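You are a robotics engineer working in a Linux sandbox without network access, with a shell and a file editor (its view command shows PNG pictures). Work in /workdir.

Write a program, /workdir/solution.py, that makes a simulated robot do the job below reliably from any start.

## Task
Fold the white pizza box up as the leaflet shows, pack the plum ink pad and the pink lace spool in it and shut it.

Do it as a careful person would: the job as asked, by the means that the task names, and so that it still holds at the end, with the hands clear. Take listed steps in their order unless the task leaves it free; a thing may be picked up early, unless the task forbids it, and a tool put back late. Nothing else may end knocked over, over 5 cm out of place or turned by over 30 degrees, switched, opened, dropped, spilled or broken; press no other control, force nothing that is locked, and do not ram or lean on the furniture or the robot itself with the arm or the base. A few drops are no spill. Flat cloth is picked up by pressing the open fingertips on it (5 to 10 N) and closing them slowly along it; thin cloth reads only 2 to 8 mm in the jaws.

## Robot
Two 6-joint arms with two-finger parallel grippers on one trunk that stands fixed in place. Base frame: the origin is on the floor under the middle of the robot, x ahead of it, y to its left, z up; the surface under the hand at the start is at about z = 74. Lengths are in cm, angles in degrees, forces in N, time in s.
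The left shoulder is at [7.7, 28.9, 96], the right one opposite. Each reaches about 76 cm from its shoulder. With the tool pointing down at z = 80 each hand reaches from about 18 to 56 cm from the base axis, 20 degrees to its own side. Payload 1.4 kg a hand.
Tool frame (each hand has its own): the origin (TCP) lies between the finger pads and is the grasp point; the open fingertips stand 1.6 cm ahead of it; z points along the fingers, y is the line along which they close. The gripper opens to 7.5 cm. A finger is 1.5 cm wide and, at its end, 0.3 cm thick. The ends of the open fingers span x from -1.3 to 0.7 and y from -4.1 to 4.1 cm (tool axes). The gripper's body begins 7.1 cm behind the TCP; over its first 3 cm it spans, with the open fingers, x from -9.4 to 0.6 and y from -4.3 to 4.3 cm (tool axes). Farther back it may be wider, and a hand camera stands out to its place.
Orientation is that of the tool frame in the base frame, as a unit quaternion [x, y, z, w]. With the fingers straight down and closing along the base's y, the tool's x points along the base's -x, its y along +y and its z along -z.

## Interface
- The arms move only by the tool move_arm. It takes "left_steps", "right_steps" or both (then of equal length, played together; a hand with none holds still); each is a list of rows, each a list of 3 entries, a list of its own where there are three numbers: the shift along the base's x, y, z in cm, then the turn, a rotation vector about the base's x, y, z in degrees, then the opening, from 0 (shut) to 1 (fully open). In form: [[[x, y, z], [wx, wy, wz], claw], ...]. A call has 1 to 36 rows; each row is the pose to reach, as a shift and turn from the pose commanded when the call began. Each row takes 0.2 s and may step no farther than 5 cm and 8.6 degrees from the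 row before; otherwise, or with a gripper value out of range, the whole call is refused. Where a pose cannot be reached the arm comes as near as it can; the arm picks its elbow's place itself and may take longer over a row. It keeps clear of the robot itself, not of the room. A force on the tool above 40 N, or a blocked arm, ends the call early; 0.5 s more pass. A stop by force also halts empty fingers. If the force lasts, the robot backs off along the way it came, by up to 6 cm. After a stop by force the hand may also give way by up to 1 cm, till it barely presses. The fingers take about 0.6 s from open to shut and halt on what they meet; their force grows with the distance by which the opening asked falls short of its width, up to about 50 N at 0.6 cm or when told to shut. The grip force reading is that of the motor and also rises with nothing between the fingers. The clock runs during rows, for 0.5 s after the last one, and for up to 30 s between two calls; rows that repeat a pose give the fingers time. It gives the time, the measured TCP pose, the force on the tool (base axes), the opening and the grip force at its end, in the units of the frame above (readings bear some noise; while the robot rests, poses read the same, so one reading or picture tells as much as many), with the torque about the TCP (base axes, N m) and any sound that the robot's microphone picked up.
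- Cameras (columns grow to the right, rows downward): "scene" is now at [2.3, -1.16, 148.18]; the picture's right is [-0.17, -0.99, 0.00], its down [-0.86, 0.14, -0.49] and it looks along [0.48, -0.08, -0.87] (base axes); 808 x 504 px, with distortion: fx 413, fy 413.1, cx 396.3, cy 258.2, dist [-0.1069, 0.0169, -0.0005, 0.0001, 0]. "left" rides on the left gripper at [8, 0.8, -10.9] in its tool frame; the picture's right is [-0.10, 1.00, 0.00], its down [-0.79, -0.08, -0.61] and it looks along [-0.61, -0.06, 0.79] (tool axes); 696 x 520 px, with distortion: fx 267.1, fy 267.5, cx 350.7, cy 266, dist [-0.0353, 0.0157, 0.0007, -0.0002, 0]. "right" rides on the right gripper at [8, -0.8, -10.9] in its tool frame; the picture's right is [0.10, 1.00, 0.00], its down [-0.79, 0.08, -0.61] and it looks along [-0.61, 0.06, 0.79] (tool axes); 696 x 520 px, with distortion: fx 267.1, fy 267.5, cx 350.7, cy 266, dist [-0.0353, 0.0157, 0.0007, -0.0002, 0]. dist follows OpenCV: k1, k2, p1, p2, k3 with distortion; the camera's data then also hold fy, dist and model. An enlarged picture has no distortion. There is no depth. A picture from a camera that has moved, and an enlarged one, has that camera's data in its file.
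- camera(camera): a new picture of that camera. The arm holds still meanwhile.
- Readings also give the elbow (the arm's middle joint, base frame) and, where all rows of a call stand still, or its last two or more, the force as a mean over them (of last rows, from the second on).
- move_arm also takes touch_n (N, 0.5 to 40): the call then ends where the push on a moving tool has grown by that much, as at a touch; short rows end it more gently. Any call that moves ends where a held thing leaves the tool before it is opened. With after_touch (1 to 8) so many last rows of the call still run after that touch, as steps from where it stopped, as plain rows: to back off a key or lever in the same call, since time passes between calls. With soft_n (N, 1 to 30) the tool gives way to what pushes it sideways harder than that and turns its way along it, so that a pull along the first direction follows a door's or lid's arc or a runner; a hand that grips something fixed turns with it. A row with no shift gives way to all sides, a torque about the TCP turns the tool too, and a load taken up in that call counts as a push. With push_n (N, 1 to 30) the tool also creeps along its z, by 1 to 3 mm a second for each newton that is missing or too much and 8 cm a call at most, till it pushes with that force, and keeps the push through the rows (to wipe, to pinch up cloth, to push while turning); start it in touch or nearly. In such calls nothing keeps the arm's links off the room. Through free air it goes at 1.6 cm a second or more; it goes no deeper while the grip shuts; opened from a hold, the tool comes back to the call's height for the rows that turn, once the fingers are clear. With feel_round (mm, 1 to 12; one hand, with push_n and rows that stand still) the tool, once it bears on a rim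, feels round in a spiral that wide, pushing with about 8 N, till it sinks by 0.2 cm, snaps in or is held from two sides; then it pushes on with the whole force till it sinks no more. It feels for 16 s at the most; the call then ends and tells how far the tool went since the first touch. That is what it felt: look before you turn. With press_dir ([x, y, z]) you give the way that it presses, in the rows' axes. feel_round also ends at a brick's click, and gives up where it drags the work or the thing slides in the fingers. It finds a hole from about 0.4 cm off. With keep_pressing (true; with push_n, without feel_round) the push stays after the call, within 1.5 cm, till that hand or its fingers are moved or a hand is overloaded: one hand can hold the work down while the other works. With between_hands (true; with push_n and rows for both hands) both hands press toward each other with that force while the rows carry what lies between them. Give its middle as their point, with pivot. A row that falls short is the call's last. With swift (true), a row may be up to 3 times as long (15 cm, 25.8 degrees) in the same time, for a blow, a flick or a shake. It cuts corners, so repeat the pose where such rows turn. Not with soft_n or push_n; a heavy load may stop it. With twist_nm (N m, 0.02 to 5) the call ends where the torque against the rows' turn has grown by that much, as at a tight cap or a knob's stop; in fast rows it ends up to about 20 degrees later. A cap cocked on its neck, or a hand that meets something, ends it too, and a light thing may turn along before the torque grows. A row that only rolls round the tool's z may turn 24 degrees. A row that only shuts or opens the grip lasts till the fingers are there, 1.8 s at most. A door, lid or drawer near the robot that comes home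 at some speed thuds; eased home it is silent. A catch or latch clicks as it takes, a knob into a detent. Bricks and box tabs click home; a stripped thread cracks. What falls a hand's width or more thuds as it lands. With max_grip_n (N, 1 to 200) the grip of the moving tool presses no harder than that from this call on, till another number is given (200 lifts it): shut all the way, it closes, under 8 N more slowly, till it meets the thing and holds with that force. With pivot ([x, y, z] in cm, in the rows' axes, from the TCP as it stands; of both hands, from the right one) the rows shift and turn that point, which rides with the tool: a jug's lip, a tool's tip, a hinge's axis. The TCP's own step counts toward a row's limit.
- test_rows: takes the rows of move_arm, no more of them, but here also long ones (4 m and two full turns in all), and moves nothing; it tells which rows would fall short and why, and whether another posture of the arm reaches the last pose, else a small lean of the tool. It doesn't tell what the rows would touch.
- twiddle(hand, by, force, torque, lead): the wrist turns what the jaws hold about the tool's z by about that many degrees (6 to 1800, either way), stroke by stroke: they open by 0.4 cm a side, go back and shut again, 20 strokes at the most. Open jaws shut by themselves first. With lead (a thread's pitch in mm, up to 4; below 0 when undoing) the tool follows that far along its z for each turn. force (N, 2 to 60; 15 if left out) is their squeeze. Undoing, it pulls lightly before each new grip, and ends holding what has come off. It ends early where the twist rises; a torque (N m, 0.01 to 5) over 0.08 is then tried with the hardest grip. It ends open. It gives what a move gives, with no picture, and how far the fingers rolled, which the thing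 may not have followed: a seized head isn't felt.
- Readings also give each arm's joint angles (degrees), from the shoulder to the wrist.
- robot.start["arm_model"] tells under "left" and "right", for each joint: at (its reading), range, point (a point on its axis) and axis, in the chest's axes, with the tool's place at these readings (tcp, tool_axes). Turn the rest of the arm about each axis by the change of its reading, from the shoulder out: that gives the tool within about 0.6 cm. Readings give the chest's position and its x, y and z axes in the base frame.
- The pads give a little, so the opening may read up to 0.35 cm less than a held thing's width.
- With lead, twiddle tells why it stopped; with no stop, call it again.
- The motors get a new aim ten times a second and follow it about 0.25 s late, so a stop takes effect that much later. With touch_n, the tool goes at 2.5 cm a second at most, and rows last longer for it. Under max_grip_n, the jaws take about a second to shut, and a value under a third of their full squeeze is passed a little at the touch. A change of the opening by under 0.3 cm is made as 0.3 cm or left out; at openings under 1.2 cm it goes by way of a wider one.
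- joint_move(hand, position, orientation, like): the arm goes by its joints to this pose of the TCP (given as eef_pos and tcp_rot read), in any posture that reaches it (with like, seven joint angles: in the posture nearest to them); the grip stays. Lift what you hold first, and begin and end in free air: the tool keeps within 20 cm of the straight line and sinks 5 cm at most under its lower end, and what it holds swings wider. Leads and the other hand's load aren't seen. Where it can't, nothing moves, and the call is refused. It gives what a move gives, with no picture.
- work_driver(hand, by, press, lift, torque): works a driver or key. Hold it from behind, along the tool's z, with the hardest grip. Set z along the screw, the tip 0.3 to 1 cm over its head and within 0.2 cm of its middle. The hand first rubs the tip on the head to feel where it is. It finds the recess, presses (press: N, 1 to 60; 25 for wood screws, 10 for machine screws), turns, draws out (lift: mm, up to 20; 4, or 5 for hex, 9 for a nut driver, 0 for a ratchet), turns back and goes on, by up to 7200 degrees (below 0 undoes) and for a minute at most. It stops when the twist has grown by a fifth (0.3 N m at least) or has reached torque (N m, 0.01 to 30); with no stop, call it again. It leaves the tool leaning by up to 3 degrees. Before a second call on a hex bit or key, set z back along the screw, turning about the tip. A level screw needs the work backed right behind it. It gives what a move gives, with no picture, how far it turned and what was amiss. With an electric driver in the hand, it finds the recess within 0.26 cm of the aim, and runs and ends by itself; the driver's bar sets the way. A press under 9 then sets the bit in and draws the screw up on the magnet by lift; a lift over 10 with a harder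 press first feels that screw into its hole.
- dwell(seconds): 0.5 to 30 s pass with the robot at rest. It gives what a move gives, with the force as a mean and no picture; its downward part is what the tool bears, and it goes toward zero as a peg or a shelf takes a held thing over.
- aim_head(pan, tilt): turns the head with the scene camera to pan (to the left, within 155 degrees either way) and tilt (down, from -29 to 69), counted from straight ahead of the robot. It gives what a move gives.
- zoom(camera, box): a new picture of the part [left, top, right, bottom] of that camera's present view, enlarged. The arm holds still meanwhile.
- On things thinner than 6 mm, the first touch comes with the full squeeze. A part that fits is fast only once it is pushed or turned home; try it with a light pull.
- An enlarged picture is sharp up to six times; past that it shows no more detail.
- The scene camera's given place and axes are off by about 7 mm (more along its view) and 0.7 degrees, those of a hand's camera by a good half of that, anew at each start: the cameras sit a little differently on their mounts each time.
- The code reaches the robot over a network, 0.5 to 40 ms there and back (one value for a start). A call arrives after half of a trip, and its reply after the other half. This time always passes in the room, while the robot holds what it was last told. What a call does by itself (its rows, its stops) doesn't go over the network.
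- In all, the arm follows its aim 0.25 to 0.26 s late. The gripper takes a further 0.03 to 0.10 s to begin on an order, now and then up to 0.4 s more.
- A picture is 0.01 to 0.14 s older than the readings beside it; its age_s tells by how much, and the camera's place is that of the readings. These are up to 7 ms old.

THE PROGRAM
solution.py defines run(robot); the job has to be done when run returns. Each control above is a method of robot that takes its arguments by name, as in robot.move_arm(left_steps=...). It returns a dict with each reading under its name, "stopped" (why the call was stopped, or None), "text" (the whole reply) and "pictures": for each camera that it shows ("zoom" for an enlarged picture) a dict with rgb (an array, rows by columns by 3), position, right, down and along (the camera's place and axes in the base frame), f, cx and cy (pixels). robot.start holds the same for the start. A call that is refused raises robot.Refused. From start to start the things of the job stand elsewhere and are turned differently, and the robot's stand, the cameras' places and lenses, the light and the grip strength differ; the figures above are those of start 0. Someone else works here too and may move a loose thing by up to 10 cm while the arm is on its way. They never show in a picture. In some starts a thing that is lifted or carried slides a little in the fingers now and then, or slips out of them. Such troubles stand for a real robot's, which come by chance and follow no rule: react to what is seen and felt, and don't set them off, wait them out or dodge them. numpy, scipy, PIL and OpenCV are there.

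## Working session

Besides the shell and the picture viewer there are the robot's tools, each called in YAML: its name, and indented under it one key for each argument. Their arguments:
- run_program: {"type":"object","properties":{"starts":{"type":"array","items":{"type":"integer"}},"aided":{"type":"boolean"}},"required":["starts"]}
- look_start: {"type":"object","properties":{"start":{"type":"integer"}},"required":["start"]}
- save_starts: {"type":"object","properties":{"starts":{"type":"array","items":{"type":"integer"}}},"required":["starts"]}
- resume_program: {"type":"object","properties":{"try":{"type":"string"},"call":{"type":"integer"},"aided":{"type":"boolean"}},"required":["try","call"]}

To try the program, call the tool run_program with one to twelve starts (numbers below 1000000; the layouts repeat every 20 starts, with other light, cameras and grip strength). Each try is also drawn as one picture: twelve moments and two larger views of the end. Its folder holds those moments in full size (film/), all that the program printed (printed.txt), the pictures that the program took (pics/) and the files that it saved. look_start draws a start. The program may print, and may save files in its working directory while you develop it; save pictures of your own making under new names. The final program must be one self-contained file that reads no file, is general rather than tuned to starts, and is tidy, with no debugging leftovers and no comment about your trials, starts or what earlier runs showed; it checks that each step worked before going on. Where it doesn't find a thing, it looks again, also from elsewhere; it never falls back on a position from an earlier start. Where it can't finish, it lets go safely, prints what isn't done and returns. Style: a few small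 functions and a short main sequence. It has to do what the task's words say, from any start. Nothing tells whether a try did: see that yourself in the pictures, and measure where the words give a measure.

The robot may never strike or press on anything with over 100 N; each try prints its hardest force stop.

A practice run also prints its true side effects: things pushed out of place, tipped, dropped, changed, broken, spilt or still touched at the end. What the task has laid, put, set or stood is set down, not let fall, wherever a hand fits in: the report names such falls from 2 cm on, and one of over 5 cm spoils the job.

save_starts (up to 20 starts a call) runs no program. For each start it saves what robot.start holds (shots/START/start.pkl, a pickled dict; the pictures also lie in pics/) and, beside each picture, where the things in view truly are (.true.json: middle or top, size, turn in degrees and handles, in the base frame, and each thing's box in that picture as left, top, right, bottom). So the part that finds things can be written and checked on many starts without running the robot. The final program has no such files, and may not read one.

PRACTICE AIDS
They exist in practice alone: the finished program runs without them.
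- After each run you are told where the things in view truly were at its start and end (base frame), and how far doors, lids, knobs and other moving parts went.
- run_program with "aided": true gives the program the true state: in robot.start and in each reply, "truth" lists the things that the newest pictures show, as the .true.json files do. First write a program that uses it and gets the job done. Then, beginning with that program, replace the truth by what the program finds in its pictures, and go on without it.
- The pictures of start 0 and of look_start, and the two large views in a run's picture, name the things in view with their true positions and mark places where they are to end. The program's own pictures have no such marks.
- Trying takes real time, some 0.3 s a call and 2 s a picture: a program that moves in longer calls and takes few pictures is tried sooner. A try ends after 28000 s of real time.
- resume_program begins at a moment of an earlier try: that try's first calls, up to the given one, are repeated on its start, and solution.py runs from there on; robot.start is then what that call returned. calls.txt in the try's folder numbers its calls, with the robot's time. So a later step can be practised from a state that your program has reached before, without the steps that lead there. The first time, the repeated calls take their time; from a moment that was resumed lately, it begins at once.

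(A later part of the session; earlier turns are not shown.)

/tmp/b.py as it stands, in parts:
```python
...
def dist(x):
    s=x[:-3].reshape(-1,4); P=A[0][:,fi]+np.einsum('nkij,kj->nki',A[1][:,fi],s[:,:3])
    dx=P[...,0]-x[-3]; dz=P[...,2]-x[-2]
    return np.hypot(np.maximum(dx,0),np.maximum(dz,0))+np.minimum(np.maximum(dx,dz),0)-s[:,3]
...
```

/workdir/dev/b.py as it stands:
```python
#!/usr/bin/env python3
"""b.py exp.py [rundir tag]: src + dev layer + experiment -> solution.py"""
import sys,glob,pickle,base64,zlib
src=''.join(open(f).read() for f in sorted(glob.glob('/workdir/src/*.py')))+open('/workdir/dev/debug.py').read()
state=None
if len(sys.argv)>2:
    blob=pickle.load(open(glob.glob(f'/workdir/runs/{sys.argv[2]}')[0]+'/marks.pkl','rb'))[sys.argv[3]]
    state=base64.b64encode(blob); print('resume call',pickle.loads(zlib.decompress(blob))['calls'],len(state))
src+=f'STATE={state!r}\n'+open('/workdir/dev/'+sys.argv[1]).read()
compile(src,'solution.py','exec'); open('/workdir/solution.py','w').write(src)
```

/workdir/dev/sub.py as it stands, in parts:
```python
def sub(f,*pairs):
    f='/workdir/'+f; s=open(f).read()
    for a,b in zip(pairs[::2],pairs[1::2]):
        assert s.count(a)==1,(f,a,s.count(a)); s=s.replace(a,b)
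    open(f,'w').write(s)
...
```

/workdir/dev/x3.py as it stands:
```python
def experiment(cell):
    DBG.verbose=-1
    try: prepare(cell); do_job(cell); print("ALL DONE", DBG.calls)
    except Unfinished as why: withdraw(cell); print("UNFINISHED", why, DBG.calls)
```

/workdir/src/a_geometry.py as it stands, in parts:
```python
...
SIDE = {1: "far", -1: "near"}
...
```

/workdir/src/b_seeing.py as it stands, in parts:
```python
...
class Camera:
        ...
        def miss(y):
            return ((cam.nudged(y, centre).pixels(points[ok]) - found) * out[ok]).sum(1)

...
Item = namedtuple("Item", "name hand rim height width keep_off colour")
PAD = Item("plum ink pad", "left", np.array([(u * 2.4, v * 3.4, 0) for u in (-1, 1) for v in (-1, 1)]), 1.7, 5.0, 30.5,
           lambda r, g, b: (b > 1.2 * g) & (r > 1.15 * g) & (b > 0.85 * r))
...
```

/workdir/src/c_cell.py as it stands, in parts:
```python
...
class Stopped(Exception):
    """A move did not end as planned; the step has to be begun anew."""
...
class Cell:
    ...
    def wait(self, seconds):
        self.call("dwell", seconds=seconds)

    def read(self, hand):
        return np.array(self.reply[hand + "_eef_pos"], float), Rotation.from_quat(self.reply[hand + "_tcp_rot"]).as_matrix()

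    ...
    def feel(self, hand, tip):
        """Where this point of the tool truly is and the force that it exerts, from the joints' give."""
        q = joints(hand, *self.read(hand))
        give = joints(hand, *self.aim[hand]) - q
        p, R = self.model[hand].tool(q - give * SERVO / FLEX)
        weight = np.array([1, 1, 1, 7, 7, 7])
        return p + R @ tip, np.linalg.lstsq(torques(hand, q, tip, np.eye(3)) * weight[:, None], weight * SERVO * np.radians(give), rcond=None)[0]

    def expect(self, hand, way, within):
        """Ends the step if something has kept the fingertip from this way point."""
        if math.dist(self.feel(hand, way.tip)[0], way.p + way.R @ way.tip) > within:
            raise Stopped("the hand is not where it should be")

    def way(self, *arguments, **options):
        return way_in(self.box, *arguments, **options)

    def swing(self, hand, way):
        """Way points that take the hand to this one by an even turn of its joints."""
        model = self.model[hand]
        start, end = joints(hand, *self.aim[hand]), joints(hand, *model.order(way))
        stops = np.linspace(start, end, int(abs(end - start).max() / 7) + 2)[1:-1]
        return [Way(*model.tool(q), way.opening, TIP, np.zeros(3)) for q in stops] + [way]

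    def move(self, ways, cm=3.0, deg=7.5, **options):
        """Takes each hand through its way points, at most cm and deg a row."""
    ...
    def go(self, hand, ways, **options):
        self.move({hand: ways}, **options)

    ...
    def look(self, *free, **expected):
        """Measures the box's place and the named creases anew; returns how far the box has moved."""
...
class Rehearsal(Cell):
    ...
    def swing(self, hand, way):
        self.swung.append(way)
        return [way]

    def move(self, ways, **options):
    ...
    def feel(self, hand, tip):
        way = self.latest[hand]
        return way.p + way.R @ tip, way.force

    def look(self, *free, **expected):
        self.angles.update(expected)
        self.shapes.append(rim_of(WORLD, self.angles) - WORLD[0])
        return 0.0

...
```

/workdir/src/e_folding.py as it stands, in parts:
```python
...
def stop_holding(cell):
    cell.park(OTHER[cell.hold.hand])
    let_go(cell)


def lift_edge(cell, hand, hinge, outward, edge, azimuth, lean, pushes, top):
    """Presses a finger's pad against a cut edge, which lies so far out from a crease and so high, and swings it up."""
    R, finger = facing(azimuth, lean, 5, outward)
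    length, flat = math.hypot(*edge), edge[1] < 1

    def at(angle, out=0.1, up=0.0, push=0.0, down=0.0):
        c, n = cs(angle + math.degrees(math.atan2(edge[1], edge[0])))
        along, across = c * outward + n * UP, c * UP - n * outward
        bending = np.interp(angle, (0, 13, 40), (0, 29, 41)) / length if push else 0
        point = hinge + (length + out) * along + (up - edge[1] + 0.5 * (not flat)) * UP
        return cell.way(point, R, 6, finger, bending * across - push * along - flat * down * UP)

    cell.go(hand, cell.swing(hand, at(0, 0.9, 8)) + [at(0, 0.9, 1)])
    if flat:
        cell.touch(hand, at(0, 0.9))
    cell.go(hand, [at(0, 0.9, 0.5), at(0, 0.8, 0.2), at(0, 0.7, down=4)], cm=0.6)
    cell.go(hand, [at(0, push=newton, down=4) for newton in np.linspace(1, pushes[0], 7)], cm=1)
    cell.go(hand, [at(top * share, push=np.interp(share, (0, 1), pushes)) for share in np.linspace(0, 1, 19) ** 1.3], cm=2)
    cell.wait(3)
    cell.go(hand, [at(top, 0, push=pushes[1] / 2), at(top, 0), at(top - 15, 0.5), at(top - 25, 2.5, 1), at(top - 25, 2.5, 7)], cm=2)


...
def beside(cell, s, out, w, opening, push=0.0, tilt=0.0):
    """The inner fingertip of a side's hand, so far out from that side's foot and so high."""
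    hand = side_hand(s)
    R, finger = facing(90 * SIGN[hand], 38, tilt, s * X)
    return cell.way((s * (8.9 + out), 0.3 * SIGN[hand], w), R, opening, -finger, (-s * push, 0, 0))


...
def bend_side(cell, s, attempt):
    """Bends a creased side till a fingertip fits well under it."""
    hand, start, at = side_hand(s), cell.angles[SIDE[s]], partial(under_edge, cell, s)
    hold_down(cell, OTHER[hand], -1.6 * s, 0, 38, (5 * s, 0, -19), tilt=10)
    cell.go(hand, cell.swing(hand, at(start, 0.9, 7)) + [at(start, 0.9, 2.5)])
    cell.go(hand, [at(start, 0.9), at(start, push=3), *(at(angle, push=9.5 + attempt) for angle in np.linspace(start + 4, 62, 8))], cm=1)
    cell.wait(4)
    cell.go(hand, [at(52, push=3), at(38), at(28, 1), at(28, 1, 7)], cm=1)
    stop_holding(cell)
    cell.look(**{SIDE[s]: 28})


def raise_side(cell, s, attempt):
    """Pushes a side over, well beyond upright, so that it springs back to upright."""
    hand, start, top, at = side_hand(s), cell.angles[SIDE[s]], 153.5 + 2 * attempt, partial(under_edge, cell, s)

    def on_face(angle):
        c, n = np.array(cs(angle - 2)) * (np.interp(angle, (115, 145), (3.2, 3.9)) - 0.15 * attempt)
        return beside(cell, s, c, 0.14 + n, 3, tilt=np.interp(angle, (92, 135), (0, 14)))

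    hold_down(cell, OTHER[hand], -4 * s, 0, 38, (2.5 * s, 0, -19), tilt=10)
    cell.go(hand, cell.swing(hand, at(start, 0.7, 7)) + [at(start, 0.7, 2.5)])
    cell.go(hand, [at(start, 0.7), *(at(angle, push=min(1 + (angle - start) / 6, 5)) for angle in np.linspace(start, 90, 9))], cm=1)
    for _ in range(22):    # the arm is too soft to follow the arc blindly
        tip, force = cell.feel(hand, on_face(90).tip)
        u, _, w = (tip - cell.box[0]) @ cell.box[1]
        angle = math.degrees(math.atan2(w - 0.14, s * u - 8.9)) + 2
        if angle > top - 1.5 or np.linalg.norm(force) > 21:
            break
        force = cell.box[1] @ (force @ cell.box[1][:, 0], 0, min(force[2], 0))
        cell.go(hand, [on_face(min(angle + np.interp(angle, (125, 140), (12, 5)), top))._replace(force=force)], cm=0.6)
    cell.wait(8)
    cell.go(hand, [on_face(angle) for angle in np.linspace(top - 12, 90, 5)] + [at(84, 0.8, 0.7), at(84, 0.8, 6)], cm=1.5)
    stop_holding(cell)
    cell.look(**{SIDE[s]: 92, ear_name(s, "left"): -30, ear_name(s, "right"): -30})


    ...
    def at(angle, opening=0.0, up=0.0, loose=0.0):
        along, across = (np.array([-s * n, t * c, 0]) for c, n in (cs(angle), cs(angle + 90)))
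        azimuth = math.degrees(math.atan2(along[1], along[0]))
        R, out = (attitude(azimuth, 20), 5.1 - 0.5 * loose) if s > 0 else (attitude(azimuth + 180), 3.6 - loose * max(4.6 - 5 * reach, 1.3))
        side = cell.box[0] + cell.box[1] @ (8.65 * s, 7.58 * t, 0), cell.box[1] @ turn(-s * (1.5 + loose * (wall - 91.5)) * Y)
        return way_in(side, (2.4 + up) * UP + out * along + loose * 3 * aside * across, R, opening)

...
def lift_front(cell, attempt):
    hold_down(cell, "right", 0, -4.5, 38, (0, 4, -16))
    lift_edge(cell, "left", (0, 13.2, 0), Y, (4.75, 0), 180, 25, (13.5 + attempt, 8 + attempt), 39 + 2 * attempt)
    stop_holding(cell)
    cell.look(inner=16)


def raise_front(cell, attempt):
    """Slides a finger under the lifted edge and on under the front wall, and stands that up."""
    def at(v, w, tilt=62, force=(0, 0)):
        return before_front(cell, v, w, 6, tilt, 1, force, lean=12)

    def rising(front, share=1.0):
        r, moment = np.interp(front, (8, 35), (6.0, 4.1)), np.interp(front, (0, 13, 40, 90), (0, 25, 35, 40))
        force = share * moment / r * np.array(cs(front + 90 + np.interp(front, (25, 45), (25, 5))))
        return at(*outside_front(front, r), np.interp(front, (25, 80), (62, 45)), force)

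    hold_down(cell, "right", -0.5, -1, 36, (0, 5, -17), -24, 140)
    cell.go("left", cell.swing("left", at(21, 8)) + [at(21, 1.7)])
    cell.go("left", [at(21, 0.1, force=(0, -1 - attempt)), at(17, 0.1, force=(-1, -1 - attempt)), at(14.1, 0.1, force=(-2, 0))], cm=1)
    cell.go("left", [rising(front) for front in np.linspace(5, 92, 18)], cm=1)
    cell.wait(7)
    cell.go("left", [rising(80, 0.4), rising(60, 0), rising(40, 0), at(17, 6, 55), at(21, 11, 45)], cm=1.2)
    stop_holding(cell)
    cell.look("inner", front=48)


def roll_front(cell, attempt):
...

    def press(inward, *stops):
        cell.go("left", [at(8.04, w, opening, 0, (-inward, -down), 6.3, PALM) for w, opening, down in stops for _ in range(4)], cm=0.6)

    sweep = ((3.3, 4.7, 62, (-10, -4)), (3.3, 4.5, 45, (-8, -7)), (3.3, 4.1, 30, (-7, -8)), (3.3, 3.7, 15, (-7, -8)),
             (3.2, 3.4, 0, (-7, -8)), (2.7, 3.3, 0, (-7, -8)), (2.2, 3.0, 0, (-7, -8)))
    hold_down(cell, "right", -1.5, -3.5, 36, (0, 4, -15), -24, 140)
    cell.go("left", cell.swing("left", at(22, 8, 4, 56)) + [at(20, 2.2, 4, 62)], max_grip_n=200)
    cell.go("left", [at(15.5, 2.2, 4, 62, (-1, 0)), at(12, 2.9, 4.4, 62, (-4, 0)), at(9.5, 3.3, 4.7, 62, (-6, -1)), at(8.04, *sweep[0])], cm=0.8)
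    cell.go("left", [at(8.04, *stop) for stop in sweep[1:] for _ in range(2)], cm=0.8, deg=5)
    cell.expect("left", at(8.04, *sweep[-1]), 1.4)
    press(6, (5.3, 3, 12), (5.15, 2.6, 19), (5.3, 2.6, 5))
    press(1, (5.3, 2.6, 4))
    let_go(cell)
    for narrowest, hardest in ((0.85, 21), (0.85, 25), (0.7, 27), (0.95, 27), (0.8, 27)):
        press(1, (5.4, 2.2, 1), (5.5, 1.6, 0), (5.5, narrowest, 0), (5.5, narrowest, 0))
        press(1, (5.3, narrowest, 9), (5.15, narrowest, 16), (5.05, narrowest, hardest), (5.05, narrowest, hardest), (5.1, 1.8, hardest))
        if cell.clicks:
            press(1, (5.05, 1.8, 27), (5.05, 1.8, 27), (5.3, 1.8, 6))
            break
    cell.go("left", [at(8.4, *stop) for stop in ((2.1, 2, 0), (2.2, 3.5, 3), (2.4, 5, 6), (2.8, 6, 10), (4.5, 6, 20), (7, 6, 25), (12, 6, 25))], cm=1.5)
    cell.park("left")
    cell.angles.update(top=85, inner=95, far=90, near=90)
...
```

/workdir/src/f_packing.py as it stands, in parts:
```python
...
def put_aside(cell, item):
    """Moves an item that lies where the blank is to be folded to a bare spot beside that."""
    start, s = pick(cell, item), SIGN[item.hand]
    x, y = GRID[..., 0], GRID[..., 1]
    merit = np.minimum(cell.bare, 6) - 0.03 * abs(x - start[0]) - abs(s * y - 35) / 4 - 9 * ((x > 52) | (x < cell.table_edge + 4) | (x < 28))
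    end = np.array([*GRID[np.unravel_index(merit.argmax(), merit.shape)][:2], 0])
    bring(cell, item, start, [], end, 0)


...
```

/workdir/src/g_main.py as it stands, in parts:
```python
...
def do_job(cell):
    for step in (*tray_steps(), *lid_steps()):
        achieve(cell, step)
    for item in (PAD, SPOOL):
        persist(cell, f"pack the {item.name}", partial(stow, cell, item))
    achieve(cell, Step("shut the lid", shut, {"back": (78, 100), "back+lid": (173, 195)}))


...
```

```bash
cd /workdir && ls runs | tail -8; for s in 25 26 27; do echo "--- $s"; grep "==\|Stopped\|STOP" runs/090_start$s/trace.txt | cut -c1-150; done
```

```text
088_start26
089_start26
089_start30
090_start21
090_start25
090_start26
090_start27
091_start21
--- 25
== find the flat box #0-7
== measure the left arm #7-37
== measure the right arm #37-67
== move the plum ink pad out of the way #67-68
== move the pink lace spool out of the way #68-69
#97 lift_edge<crease_side STOP stopped in row 4 (right hand): the force on the tool passed its limit at 40 N (the readings are from after the []
Stopped: stopped in row 4 (right hand): the force on the tool passed 
== crease the near side #69-104 at [40. 7. 9.] near=11/9
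== crease the far side #104-124 at [40. 7. 8.] far=11
== bend the far side #124-153 at [40. 8. 8.] far=57/58
== stand the far side up #153-175 at [40. 8. 8.] far=94/95
== stand the near side up #175-197 at [40. 8. 9.] near=94/94
== fold the far front ear in #197-215 at [40. 8. 9.] ffe=92/90
== fold the near front ear in #215-232 at [40. 8. 9.] nfe=91/90
== fold the far back ear in #232-256 at [40. 6. 1.] fbe=91
== fold the near back ear in #256-272 at [40. 6. 1.] nbe=90
== lift the front #272-312 at [40. 6. 0.] front=0/0 inner=15/7
== raise the front wall #312-327 at [41. 6. -0.] front=48/52 front=48/52 front=48/52 inner=24/8
Stopped: the hand is not where it should be
#336 back_off<withdraw STOP ['left hand out of reach, approached as far as the arm can: row 8 (row 8: joint 4 at its end (1 is at the shoulder); short
Stopped: out of reach
#350 roll_front STOP stopped in row 12 (left hand): the held thing left the tool; the commanded pose is now the measured one []
#351 roll_front STOP stopped in row 10 (left hand): the held thing left the tool; the commanded pose is now the measured one []
#352 roll_front STOP stopped in row 12 (left hand): the held thing left the tool; the commanded pose is now the measured one []
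#354 press<roll_front STOP stopped in row 9 (left hand): the held thing left the tool; the commanded pose is now the measured one []
#361 press<roll_front STOP stopped in row 7 (left hand): the held thing left the tool; the commanded pose is now the measured one []
== lock the inner wall #327-370 at [41. 6. 0.] front=90/89
== raise the back wall #370-385 at [41. 6. 0.] back=40/42
== fold the near wing in #385-396 at [46. 11. -6.] nw=90/90
== fold the far wing in #396-407 at [42. 11. -13.] fw=90
== fold the flap in #407-417 at [40. 8. -6.] flap=59
== pack the plum ink pad #417-436
== pack the pink lace spool #436-453
== shut the lid #453-469 at [43. 7. 2.] back=88 back=88 lid=94/95
--- 26
== find the flat box #0-7
== measure the left arm #7-37
== measure the right arm #37-67
== move the plum ink pad out of the way #67-68
== move the pink lace spool out of the way #68-69
== crease the near side #69-115 at [44. 12. 9.] near=10/9
== crease the far side #115-135 at [44. 12. 8.] far=10/11
== bend the far side #135-188 at [40. 6. -8.] far=60
== stand the far side up #188-210 at [40. 6. -8.] far=94
== stand the near side up #210-231 at [40. 6. -8.] near=93/93
== fold the far front ear in #231-247 at [40. 6. -8.] ffe=91/90
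== fold the near front ear in #247-262 at [40. 6. -8.] nfe=91/90
== fold the far back ear in #262-287 at [40. 5. -6.] fbe=91
== fold the near back ear in #287-302 at [40. 5. -6.] nbe=90/89
== lift the front #302-338 at [40. 5. -7.] front=0/-0 inner=12/5
== raise the front wall #338-352 at [40. 5. -6.] front=49/52 front=49/52 front=49/52 inner=21/7
Stopped: the hand is not where it should be
#371 roll_front STOP stopped in row 15 (left hand): the held thing left the tool; the commanded pose is now the measured one []
#372 roll_front STOP stopped in row 11 (left hand): the held thing left the tool; the commanded pose is now the measured one []
#374 press<roll_front STOP stopped in row 9 (left hand): the held thing left the tool; the commanded pose is now the measured one []
#381 press<roll_front STOP stopped in row 7 (left hand): the held thing left the tool; the commanded pose is now the measured one []
#382 press<roll_front STOP stopped in row 5 (left hand): the held thing left the tool; the commanded pose is now the measured one []
== lock the inner wall #352-389 at [41. 5. -7.] front=90/89
== raise the back wall #389-404 at [41. 5. -7.] back=44/42
== fold the near wing in #404-415 at [46. 13. -6.] nw=90/90
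== fold the far wing in #415-426 at [42. 11. -14.] fw=90
== fold the flap in #426-436 at [44. 12. 1.] flap=62
== pack the plum ink pad #436-458
== pack the pink lace spool #458-475
== shut the lid #475-500 at [41. 7. 5.] back=88 back=88 lid=103/95
--- 27
== find the flat box #0-7
== measure the left arm #7-37
== measure the right arm #37-67
== move the plum ink pad out of the way #67-68
== move the pink lace spool out of the way #68-69
== crease the near side #69-88 at [39. 9. 11.] near=7/9
== crease the far side #88-121 at [39. 10. 9.] far=18/19
== bend the far side #121-134 at [39. 10. 9.] far=52/53
== stand the far side up #134-156 at [39. 10. 9.] far=94/94
== stand the near side up #156-178 at [39. 10. 9.] near=92/93
== fold the far front ear in #178-194 at [39. 10. 9.] ffe=90/90
== fold the near front ear in #194-210 at [39. 10. 9.] nfe=92/90
== fold the far back ear in #210-234 at [37. 7. 1.] fbe=90
== fold the near back ear in #234-250 at [37. 7. 2.] nbe=90
== lift the front #250-284 at [37. 7. 1.] front=0/1 inner=30/3
== raise the front wall #284-306 at [39. 7. 1.] front=48/52 front=48/52 front=48/52 inner=41/3
#322 press<roll_front STOP stopped in row 6 (left hand): the held thing left the tool; the commanded pose is now the measured one []
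#323 press<roll_front STOP stopped in row 11 (left hand): the held thing left the tool; the commanded pose is now the measured one []
#330 press<roll_front STOP stopped in row 2 (left hand): the held thing left the tool; the commanded pose is now the measured one []
== lock the inner wall #306-341 at [38. 6. 3.] front=90/89
== raise the back wall #341-356 at [38. 7. 3.] back=42/42
== fold the near wing in #356-367 at [44. 11. -5.] nw=88/89
== fold the far wing in #367-378 at [41. 10. -14.] fw=89
== fold the flap in #378-388 at [40. 7. -4.] flap=58
== pack the plum ink pad #388-404
== pack the pink lace spool #404-421
== shut the lid #421-437 at [41. 7. -3.] back=88 back=88 lid=96/95
```

```bash
cd /workdir && cat dev/tr.sh; dev/tr.sh 090_start25 80 153 | cut -c1-170
```

```text
#!/bin/bash
# tr.sh run lo hi [exclude]
awk -v lo=$2 -v hi=$3 '{n=substr($1,2)+0} $1~/^#/{keep=(n>=lo&&n<=hi)} keep' /workdir/runs/$1*/trace.txt | grep -v "${4:-touch\|hold_down\|park\|stop_hold\|MARK}" | sed 's/STOP stopped in row \([0-9]*\) (\([a-z]*\) hand): the held thing left.*/left-tool \1 \2/; s/roll_front/rf/; s/raise_front/Rf/; s/\. /  /g; s/  */ /g' | cut -c1-150
#81 look [40.4 6.8 9.3] [-0.1 1.8 0.3] fit 0.99
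#83 look [40.4 6.7 9.1] [-0.1 1.7 0.1] fit 0.99
#87 lift_edge<crease_side L[11.56 -3.42 2.95]|2 w6.0 [40.5 5 9 0 ] F[-0.2 -1.1 -1.8]
#93 lift_edge<crease_side L[11.24 -3.48 1.75]|8 w6.0 [40.5 5 9 0 ] F[-0.6 0.3 -3.9]
#94 lift_edge<crease_side L[9.89 -3.49 1.73]|11 w6.0 [40.5 5 9 0 ] F[-10.2 0.2 -4.6]
#95 lift_edge<crease_side [38.5 4.7 9 39 ] far=8 near=39 back=12 lid=5 nw=4 F[-8.6 0.7 -2.3]
#97 lift_edge<crease_side [40.5 5.3 9 0 ] far=0 near=9 back=0 lid=-0 nw=1
#97 lift_edge<crease_side STOP stopped in row 4 (right hand): the force on the tool passed its limit at 40 N (the readings are from after the []
Stopped: stopped in row 4 (right hand): the force on the tool passed 
#98 back_off<withdraw [40.5 5.3 9 0 ]
#101 back_off<withdraw [39.7 5.2 9 0 ]
#104 look [39.5 7 8.9] [-0.2 1.8 -0.1] fit 0.99 near=11/9
== crease the near side #69-104 at [40 7 9.] near=11/9
#106 look [39.5 7 8.9] [-0.2 1.8 -0.1] fit 0.99
#109 lift_edge<crease_side R[-11.26 -4.62 3.04]|2 w6.0 [39.7 5.2 9 0 ] F[ 1.3 4.2 -8.4]
#115 lift_edge<crease_side R[-11.29 -4.63 1.88]|15 w6.0 [39.7 5.2 9 0 ] F[ 1.7 3 -10.1]
#116 lift_edge<crease_side R[-9.88 -4.7 1.92]|16 w6.0 [39.8 5.2 9 0 ] near=7 F[10.3 2.1 -6.8]
#117 lift_edge<crease_side [41.9 5.7 8 40 ] far=40 near=56 back=13 lid=6 fw=5 F[ 2.9 -1.3 0.1]
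#119 lift_edge<crease_side [39.9 5.4 8 5 ] far=5 near=29 back=0 lid=0 fw=2 F[-0.1 -0.7 1.4]
#124 look [39.7 7.2 8.1] [-0.1 1.8 0.1] fit 1.00 near=29/29 far=11
== crease the far side #104-124 at [40 7 8.] far=11
#126 look [39.7 7.1 7.9] [-0.1 1.7 -0.1] fit 1.00
#131 bend_side L[14.76 0.85 4.39]|2 w0.0 [40 5.5 8 0 ]
#132 bend_side L[11.45 0.79 5.09]|13 w1.9 [39.9 5.5 8 0 ] far=69
#134 bend_side L[14.4 0.61 9.67]|3 w0.0 [40 5.5 8 0 ] far=53
#139 look [39.8 7.3 8.1] [-0.2 1.8 0.1] fit 1.00 far=14/53
#141 look [39.8 7.3 8.1] [-0.2 1.8 0.1] fit 1.00
#145 bend_side L[14.74 0.81 4.39]|5 w0.0 [40.1 5.7 8 0 ]
#146 bend_side L[9.58 1.1 4 ]|11 w1.9 [40.1 5.7 8 0 ] far=100
#148 bend_side L[14.47 0.74 9.48]|1 w0.0 [40.1 5.7 8 0 ] far=58
#153 look [39.9 7.5 8.3] [-0.2 1.8 0.3] fit 1.00 far=57/58
== bend the far side #124-153 at [40 8 8.] far=57/58
```

```bash
cd /workdir && dev/tr.sh 090_start25 272 370 | cut -c1-170
```

```text
#272 look [40.2 5.9 0.8] [-0.2 1.8 -0.2] fit 0.99 near=92/92 nbe=90
== fold the near back ear in #256-272 at [40 6 1.] nbe=90
#274 look [40.2 5.9 0.8] [-0.2 1.8 -0.2] fit 0.99
#279 lift_edge<lift_front L[-0.11 16.04 3.06]|2 w6.0 [40.4 4.1 1 0 ] F[ 1.8 -0.7 -6.7]
#283 lift_edge<lift_front L[-0.38 15.89 1.86]|6 w6.0 [40.4 4.2 1 0 ] F[ 1.1 -1.1 -7.2]
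#284 lift_edge<lift_front L[-0.41 14.59 2.01]|14 w6.1 [40.4 4.2 1 0 ] F[ 2.2 -14.7 -9.5]
#285 lift_edge<lift_front L[-0.31 13.77 5.04]|14 w6.1 [40.4 4.1 0 0 ] front=4 top=15 inner=14 F[ 1.4 -12.1 -1.2]
#287 lift_edge<lift_front L[-0.18 17.48 10.57]|3 w6.0 [40.4 4.1 0 0 ] front=0 top=0 inner=-0 F[-0.3 -0 1.3]
#292 look [40.3 5.9 0.3] [-0.1 1.8 0.3] fit 0.99 inner=-2/-0
#294 look [40.3 5.9 0.5] [-0.1 1.8 0.5] fit 0.99
#299 lift_edge<lift_front L[-0.28 16.11 3.21]|2 w6.0 [40.5 4.2 0 0 ] F[ 4.1 -1.6 -14.3]
#303 lift_edge<lift_front L[-0.41 15.81 1.84]|8 w6.0 [40.5 4.2 0 0 ] F[ 1 -0.6 -6.5]
#304 lift_edge<lift_front L[-0.45 14.55 1.97]|15 w6.1 [40.5 4.2 0 0 ] F[ 1.7 -15.7 -8.1]
#305 lift_edge<lift_front L[-0.28 13.47 5.11]|14 w6.1 [40.5 4.1 0 0 ] top=20 inner=20 F[ 0.7 -12.2 0.5]
#307 lift_edge<lift_front L[-0.1 17.37 10.98]|2 w6.0 [40.5 4.1 0 0 ] top=7 inner=7 F[ 0.8 -0.4 -2.7]
#312 look [40.4 5.9 0 ] [-0.1 1.8 0 ] fit 0.99 inner=15/7
== lift the front #272-312 at [40 6 0.] front=0/0 inner=15/7
#314 look [40.4 5.9 0 ] [-0.1 1.8 0 ] fit 0.99
#318 Rf L[-0.76 21.05 5.1 ]|2 w6.0 [40.7 4.4 0 0 ]
#319 Rf L[-0.86 14.05 3.59]|3 w6.0 [40.7 4.4 0 0 ] front=4 top=9
#320 Rf L[-1.21 6.87 8.21]|26 w6.0 [40.7 4.4 0 0 ] ffe=114 nfe=114 front=91
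#322 Rf L[-0.69 19.92 14.16]|3 w6.0 [40.7 4.4 0 0 ] ffe=90 nfe=90 front=52
#327 look [40.6 6.2 -0.2] [-0.1 1.8 -0.2] fit 0.99 inner=24/8 front=48/52
== raise the front wall #312-327 at [41 6 -0.] front=48/52 front=48/52 front=48/52 inner=24/8
#329 look [40.6 6.2 0 ] [-0.1 1.8 0 ] fit 0.99
#333 rf L[-5.5 20.46 4.75]|3 w4.0 [40.9 4.7 0 0 ]
#334 rf L[-5.45 8.33 6.26]|16 w4.8 [40.9 4.7 0 0 ] ffe=110 nfe=110 front=91 top=22 inner=18
#335 rf L[-4.99 6.24 5.36]|29 w3.2 [40.9 4.6 0 0 ] ffe=107 nfe=107 top=64 inner=50
Stopped: the hand is not where it should be
#336 back_off<withdraw L[-3.84 6.3 8.77]|7 w5.3 [40.9 4.6 0 0 ] ffe=90 nfe=90 front=62 top=41 inner=27
#336 back_off<withdraw STOP ['left hand out of reach, approached as far as the arm can: row 8 (row 8: joint 4 at its end (1 is at the shoulder); short
Stopped: out of reach
#339 back_off<withdraw [41.1 4.5 0 0 ]
#342 look [40.9 6.3 0.4] [-0.2 1.8 0.4] fit 0.99 front=76/52
#344 look [40.9 6.3 0.4] [-0.2 1.8 0.4] fit 1.00
#348 rf L[-5.55 20.46 4.73]|3 w4.0 [41.3 4.8 0 0 ]
#349 rf L[-5.25 8.42 5.57]|11 w4.7 [41.3 4.8 0 0 ] front=90
#350 rf L[-5.08 7.33 5.1 ]|1 w3.5 [41.1 4.9 1 0 ] front=88 top=72 inner=44
#350 rf left-tool 12 left
#351 rf L[-5.31 7.09 5.06]|2 w3.2 R[-1.27 -3.58 2.21]|3 w0.0 [40.9 5 2 0 ] top=78 inner=48
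#351 rf left-tool 10 left
#352 rf L[-5.49 6.92 4.8 ]|7 w3.1 R[-1.22 -3.54 2.21]|4 w0.0 [40.6 5 1 0 ] front=90 top=86
#352 rf left-tool 12 left
#353 rf L[-5.27 6.59 4.25]|18 w2.9 R[-1.42 -3.81 1.75]|21 w0.0 [40.6 4.9 0 0 ] ffe=94 nfe=94 top=90
#354 press<rf L[-5.58 7.23 3.62]|2 w2.6 [40.4 5 0 0 ] ffe=90 nfe=90 top=97 inner=54
#354 press<rf left-tool 9 left
#355 press<rf L[-5.36 6.94 3.57]|13 w2.5 R[-1.36 -3.77 1.74]|21 w0.0 [40.5 4.9 0 0 ]
#356 press<rf L[-5.37 7.06 3.6 ]|4 w2.4 [40.5 4.9 0 0 ] inner=55
#357 let_go<rf R[-1.51 -4.39 2.33]|3 w0.0 [40.7 4.3 0 0 ]
#358 let_go<rf R[-1.72 -4.57 9.97]|3 w0.0 [40.7 4.3 0 0 ]
#361 press<rf L[-4.95 6.55 3.88]|1 w1.6 [40.9 3.6 0 1 ] top=80 inner=86
#361 press<rf left-tool 7 left
#362 press<rf L[-4.72 7.13 4.06]|5 w1.2 [41.1 3.9 0 1 ] top=71 inner=102
#363 press<rf L[-4.91 7.23 3.28]|20 w1.8 [41 4 0 0.] inner=108
#364 press<rf L[-4.63 7.47 3.93]|4 w0.9 [41.2 4.2 0 0 ] top=70 inner=110
#365 press<rf L[-5.35 7.36 3.28]|22 w1.8 [40.6 4.2 1 0 ] top=90 inner=90 heard: click, click
#366 press<rf L[-4.77 6.98 3.34]|2 w1.8 [40.6 4.1 1 0 ]
#367 rf L[-5.04 6.54 14.62]|2 w6.0 [40.6 4.1 1 0 ]
#370 look [40.6 5.9 0.4] [-0 1.8 -0.6] fit 0.99 front=90/89
== lock the inner wall #327-370 at [41 6 0.] front=90/89
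```

```bash
cd /workdir && cat > /tmp/ed.py <<'EOF'
exec(open('/workdir/dev/sub.py').read())
sub('src/c_cell.py', '''    def expect(self, hand, way, within):
        """Ends the step if something has kept the fingertip from this way point."""
        if math.dist(self.feel(hand, way.tip)[0], way.p + way.R @ way.tip) > within:
            raise Stopped("the hand is not where it should be")
''', '''    def miss(self, hand, way):
        """How far the fingertip is from this way point."""
        return math.dist(self.feel(hand, way.tip)[0], way.p + way.R @ way.tip)
''')
sub('src/e_folding.py',
'''    cell.go(hand, [at(top, 0, push=pushes[1] / 2), at(top, 0), at(top - 15, 0.5), at(top - 25, 2.5, 1), at(top - 25, 2.5, 7)], cm=2)
''', '''    holder, pin = cell.hold
    cell.move({hand: [at(top, 0, push=pushes[1] / 2), at(top, 0), at(top - 15, 0.5), at(top - 25, 2.5, 1), at(top - 25, 2.5, 7)],
               holder: [pin._replace(force=share * pin.force) for share in (0.9, 0.7, 0.4)]}, cm=2)
''',
'''    cell.wait(4)
    cell.go(hand, [at(52, push=3), at(38), at(28, 1), at(28, 1, 7)], cm=1)
    stop_holding(cell)
    cell.look(**{SIDE[s]: 28})
''', '''    cell.wait(4)
    met = cell.miss(hand, at(66)) < 2.5
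    cell.go(hand, [at(52, push=3), at(38), at(28, 1), at(28, 1, 7)], cm=1)
    stop_holding(cell)
    cell.look(**{SIDE[s]: 50 if met else start})    # from above, a side at 15 looks much like one at 55
''',
'''    cell.go(hand, cell.swing(hand, at(start, 0.7, 7)) + [at(start, 0.7, 2.5)])
    cell.go(hand, [at(start, 0.7), *(at''', '''    cell.go(hand, cell.swing(hand, beside(cell, s, 5.6, 9, 0)) + [beside(cell, s, 5.6, 2.5, 0)])
    cell.go(hand, [beside(cell, s, 5.5, 0.6, 0), at(start, 0.7), *(at''',
'''(13.5 + attempt, 8 + attempt), 39 + 2 * attempt)''', '''(14.5 + attempt, 9 + attempt), 46 + 2 * attempt)''',
'''    cell.look(inner=16)''', '''    cell.look(inner=20)''',
'''cell.swing("left", at(21, 8)) + [at(21, 1.7)])
    cell.go("left", [at(21, 0.1, force''', '''cell.swing("left", at(20, 8)) + [at(20, 1.7)])
    cell.go("left", [at(20, 0.1, force''',
'''at(9.5, 3.3, 4.7, 62, (-6, -1)), at(8.04, *sweep[0])], cm=0.8)
    cell.go("left", [at(8.04, *stop) for stop in sweep[1:] for _ in range(2)], cm=0.8, deg=5)
    cell.expect("left", at(8.04, *sweep[-1]), 1.4)
''', '''at(9.5, 3.3, 4.7, 62, (-6, -1))], cm=0.8)
    for _ in range(4):    # till its creases have softened, the wall shoves the ears in and jams on them
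        cell.go("left", [at(8.04, *stop) for stop in sweep for _ in range(2)], cm=0.8, deg=5)
        if cell.miss("left", at(8.04, *sweep[-1])) < 1.4:
            break
        cell.wait(3)
        cell.go("left", [at(8.6, *stop[:3], (-2, 0)) for stop in sweep[-2::-1]], cm=1.2)
    else:
        raise Stopped("the inner wall does not go over")
''',
'''((0.85, 21), (0.85, 25), (0.7, 27), (0.95, 27), (0.8, 27))''', '''((0.85, 23), (0.85, 27), (0.7, 30), (0.95, 32), (0.8, 32))''')
sub('src/b_seeing.py', '1.7, 5.0, 30.5,', '1.7, 5.0, 37.0,')
sub('src/f_packing.py', 'abs(s * y - 35) / 4', 'abs(s * y - item.keep_off - 6) / 4')
sub('src/g_main.py', '"back+lid": (173, 195)', '"back+lid": (173, 200)')
EOF
python3 /tmp/ed.py; grep -n "expect(" src/*.py dev/debug.py; python3 dev/b.py x3.py; cat dev/room.py | head -40
```

```text
"""room.py pick [room] [models]: best places and margins of the steps in the hard rooms"""
__name__='x'
exec(open('/workdir/dev/load.py').read())
TAG='move the pink lace spool out of the way'
def models(which='21,22,23,24,26,28'):
    runs={'21':('088_start21',TAG),'22':('058_start22','ready'),'23':('084_start23',TAG),'24':('083_start24',TAG),'26':('088_start26',TAG),'28':('058_start28','ready')}
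    return {k:cell_of(*runs[k]).model for k in which.split(',')}
def rooms():
    c=cell_of('088_start26',TAG); c.items={}; yield 'far table',c,(51.3,12.8,11)
    c=cell_of('088_start21',TAG); c.items={}; yield 'near leaflet',c,(33,0,22)
    c=cell_of('084_start23',TAG); c.items={}; yield 'layout 3',c,(33,-2,7)
def show(pick='.',only='',which='21,26'):
    S=states()
    for name,cell,start in rooms():
        if only not in name: continue
        out={}
        for key,model in models(which).items():
            cell.model=model; p=np.array(start,float)
            for st,ang in S:
                if not re.search(pick,st.what): continue
                cell.angles=dict(ang); cell.clicks=2*(ang['front']>85); cell.box=box_at(*p)
                r=Rehearsal(cell,partial(st.act,attempt=0)); q=r.best_place(); m=r.margins(q)
                out.setdefault(st.what,[]).append(((' '.join(f'{v:.0f}' for v in q) if abs(q-p).max()>.01 else '=')+' '+' '.join(f'{k[:2]}{v:.1f}' for k,v in m.items() if v<1.2)).ljust(27)); p=q
        print(name,which)
        for k,v in out.items(): print('  ',k[:22].ljust(23),'|'.join(v))
if len(sys.argv)>1 and sys.argv[0].endswith('room.py'): show(*sys.argv[1:])
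```

```bash
cd /workdir && sed -i 's/met = cell.miss(hand, at(66)) < 2.5/met = cell.miss(hand, at(72)) < 2.5/' src/e_folding.py && python3 dev/b.py x3.py && cp -r src bak/src_092
```

```text
(no output)
```

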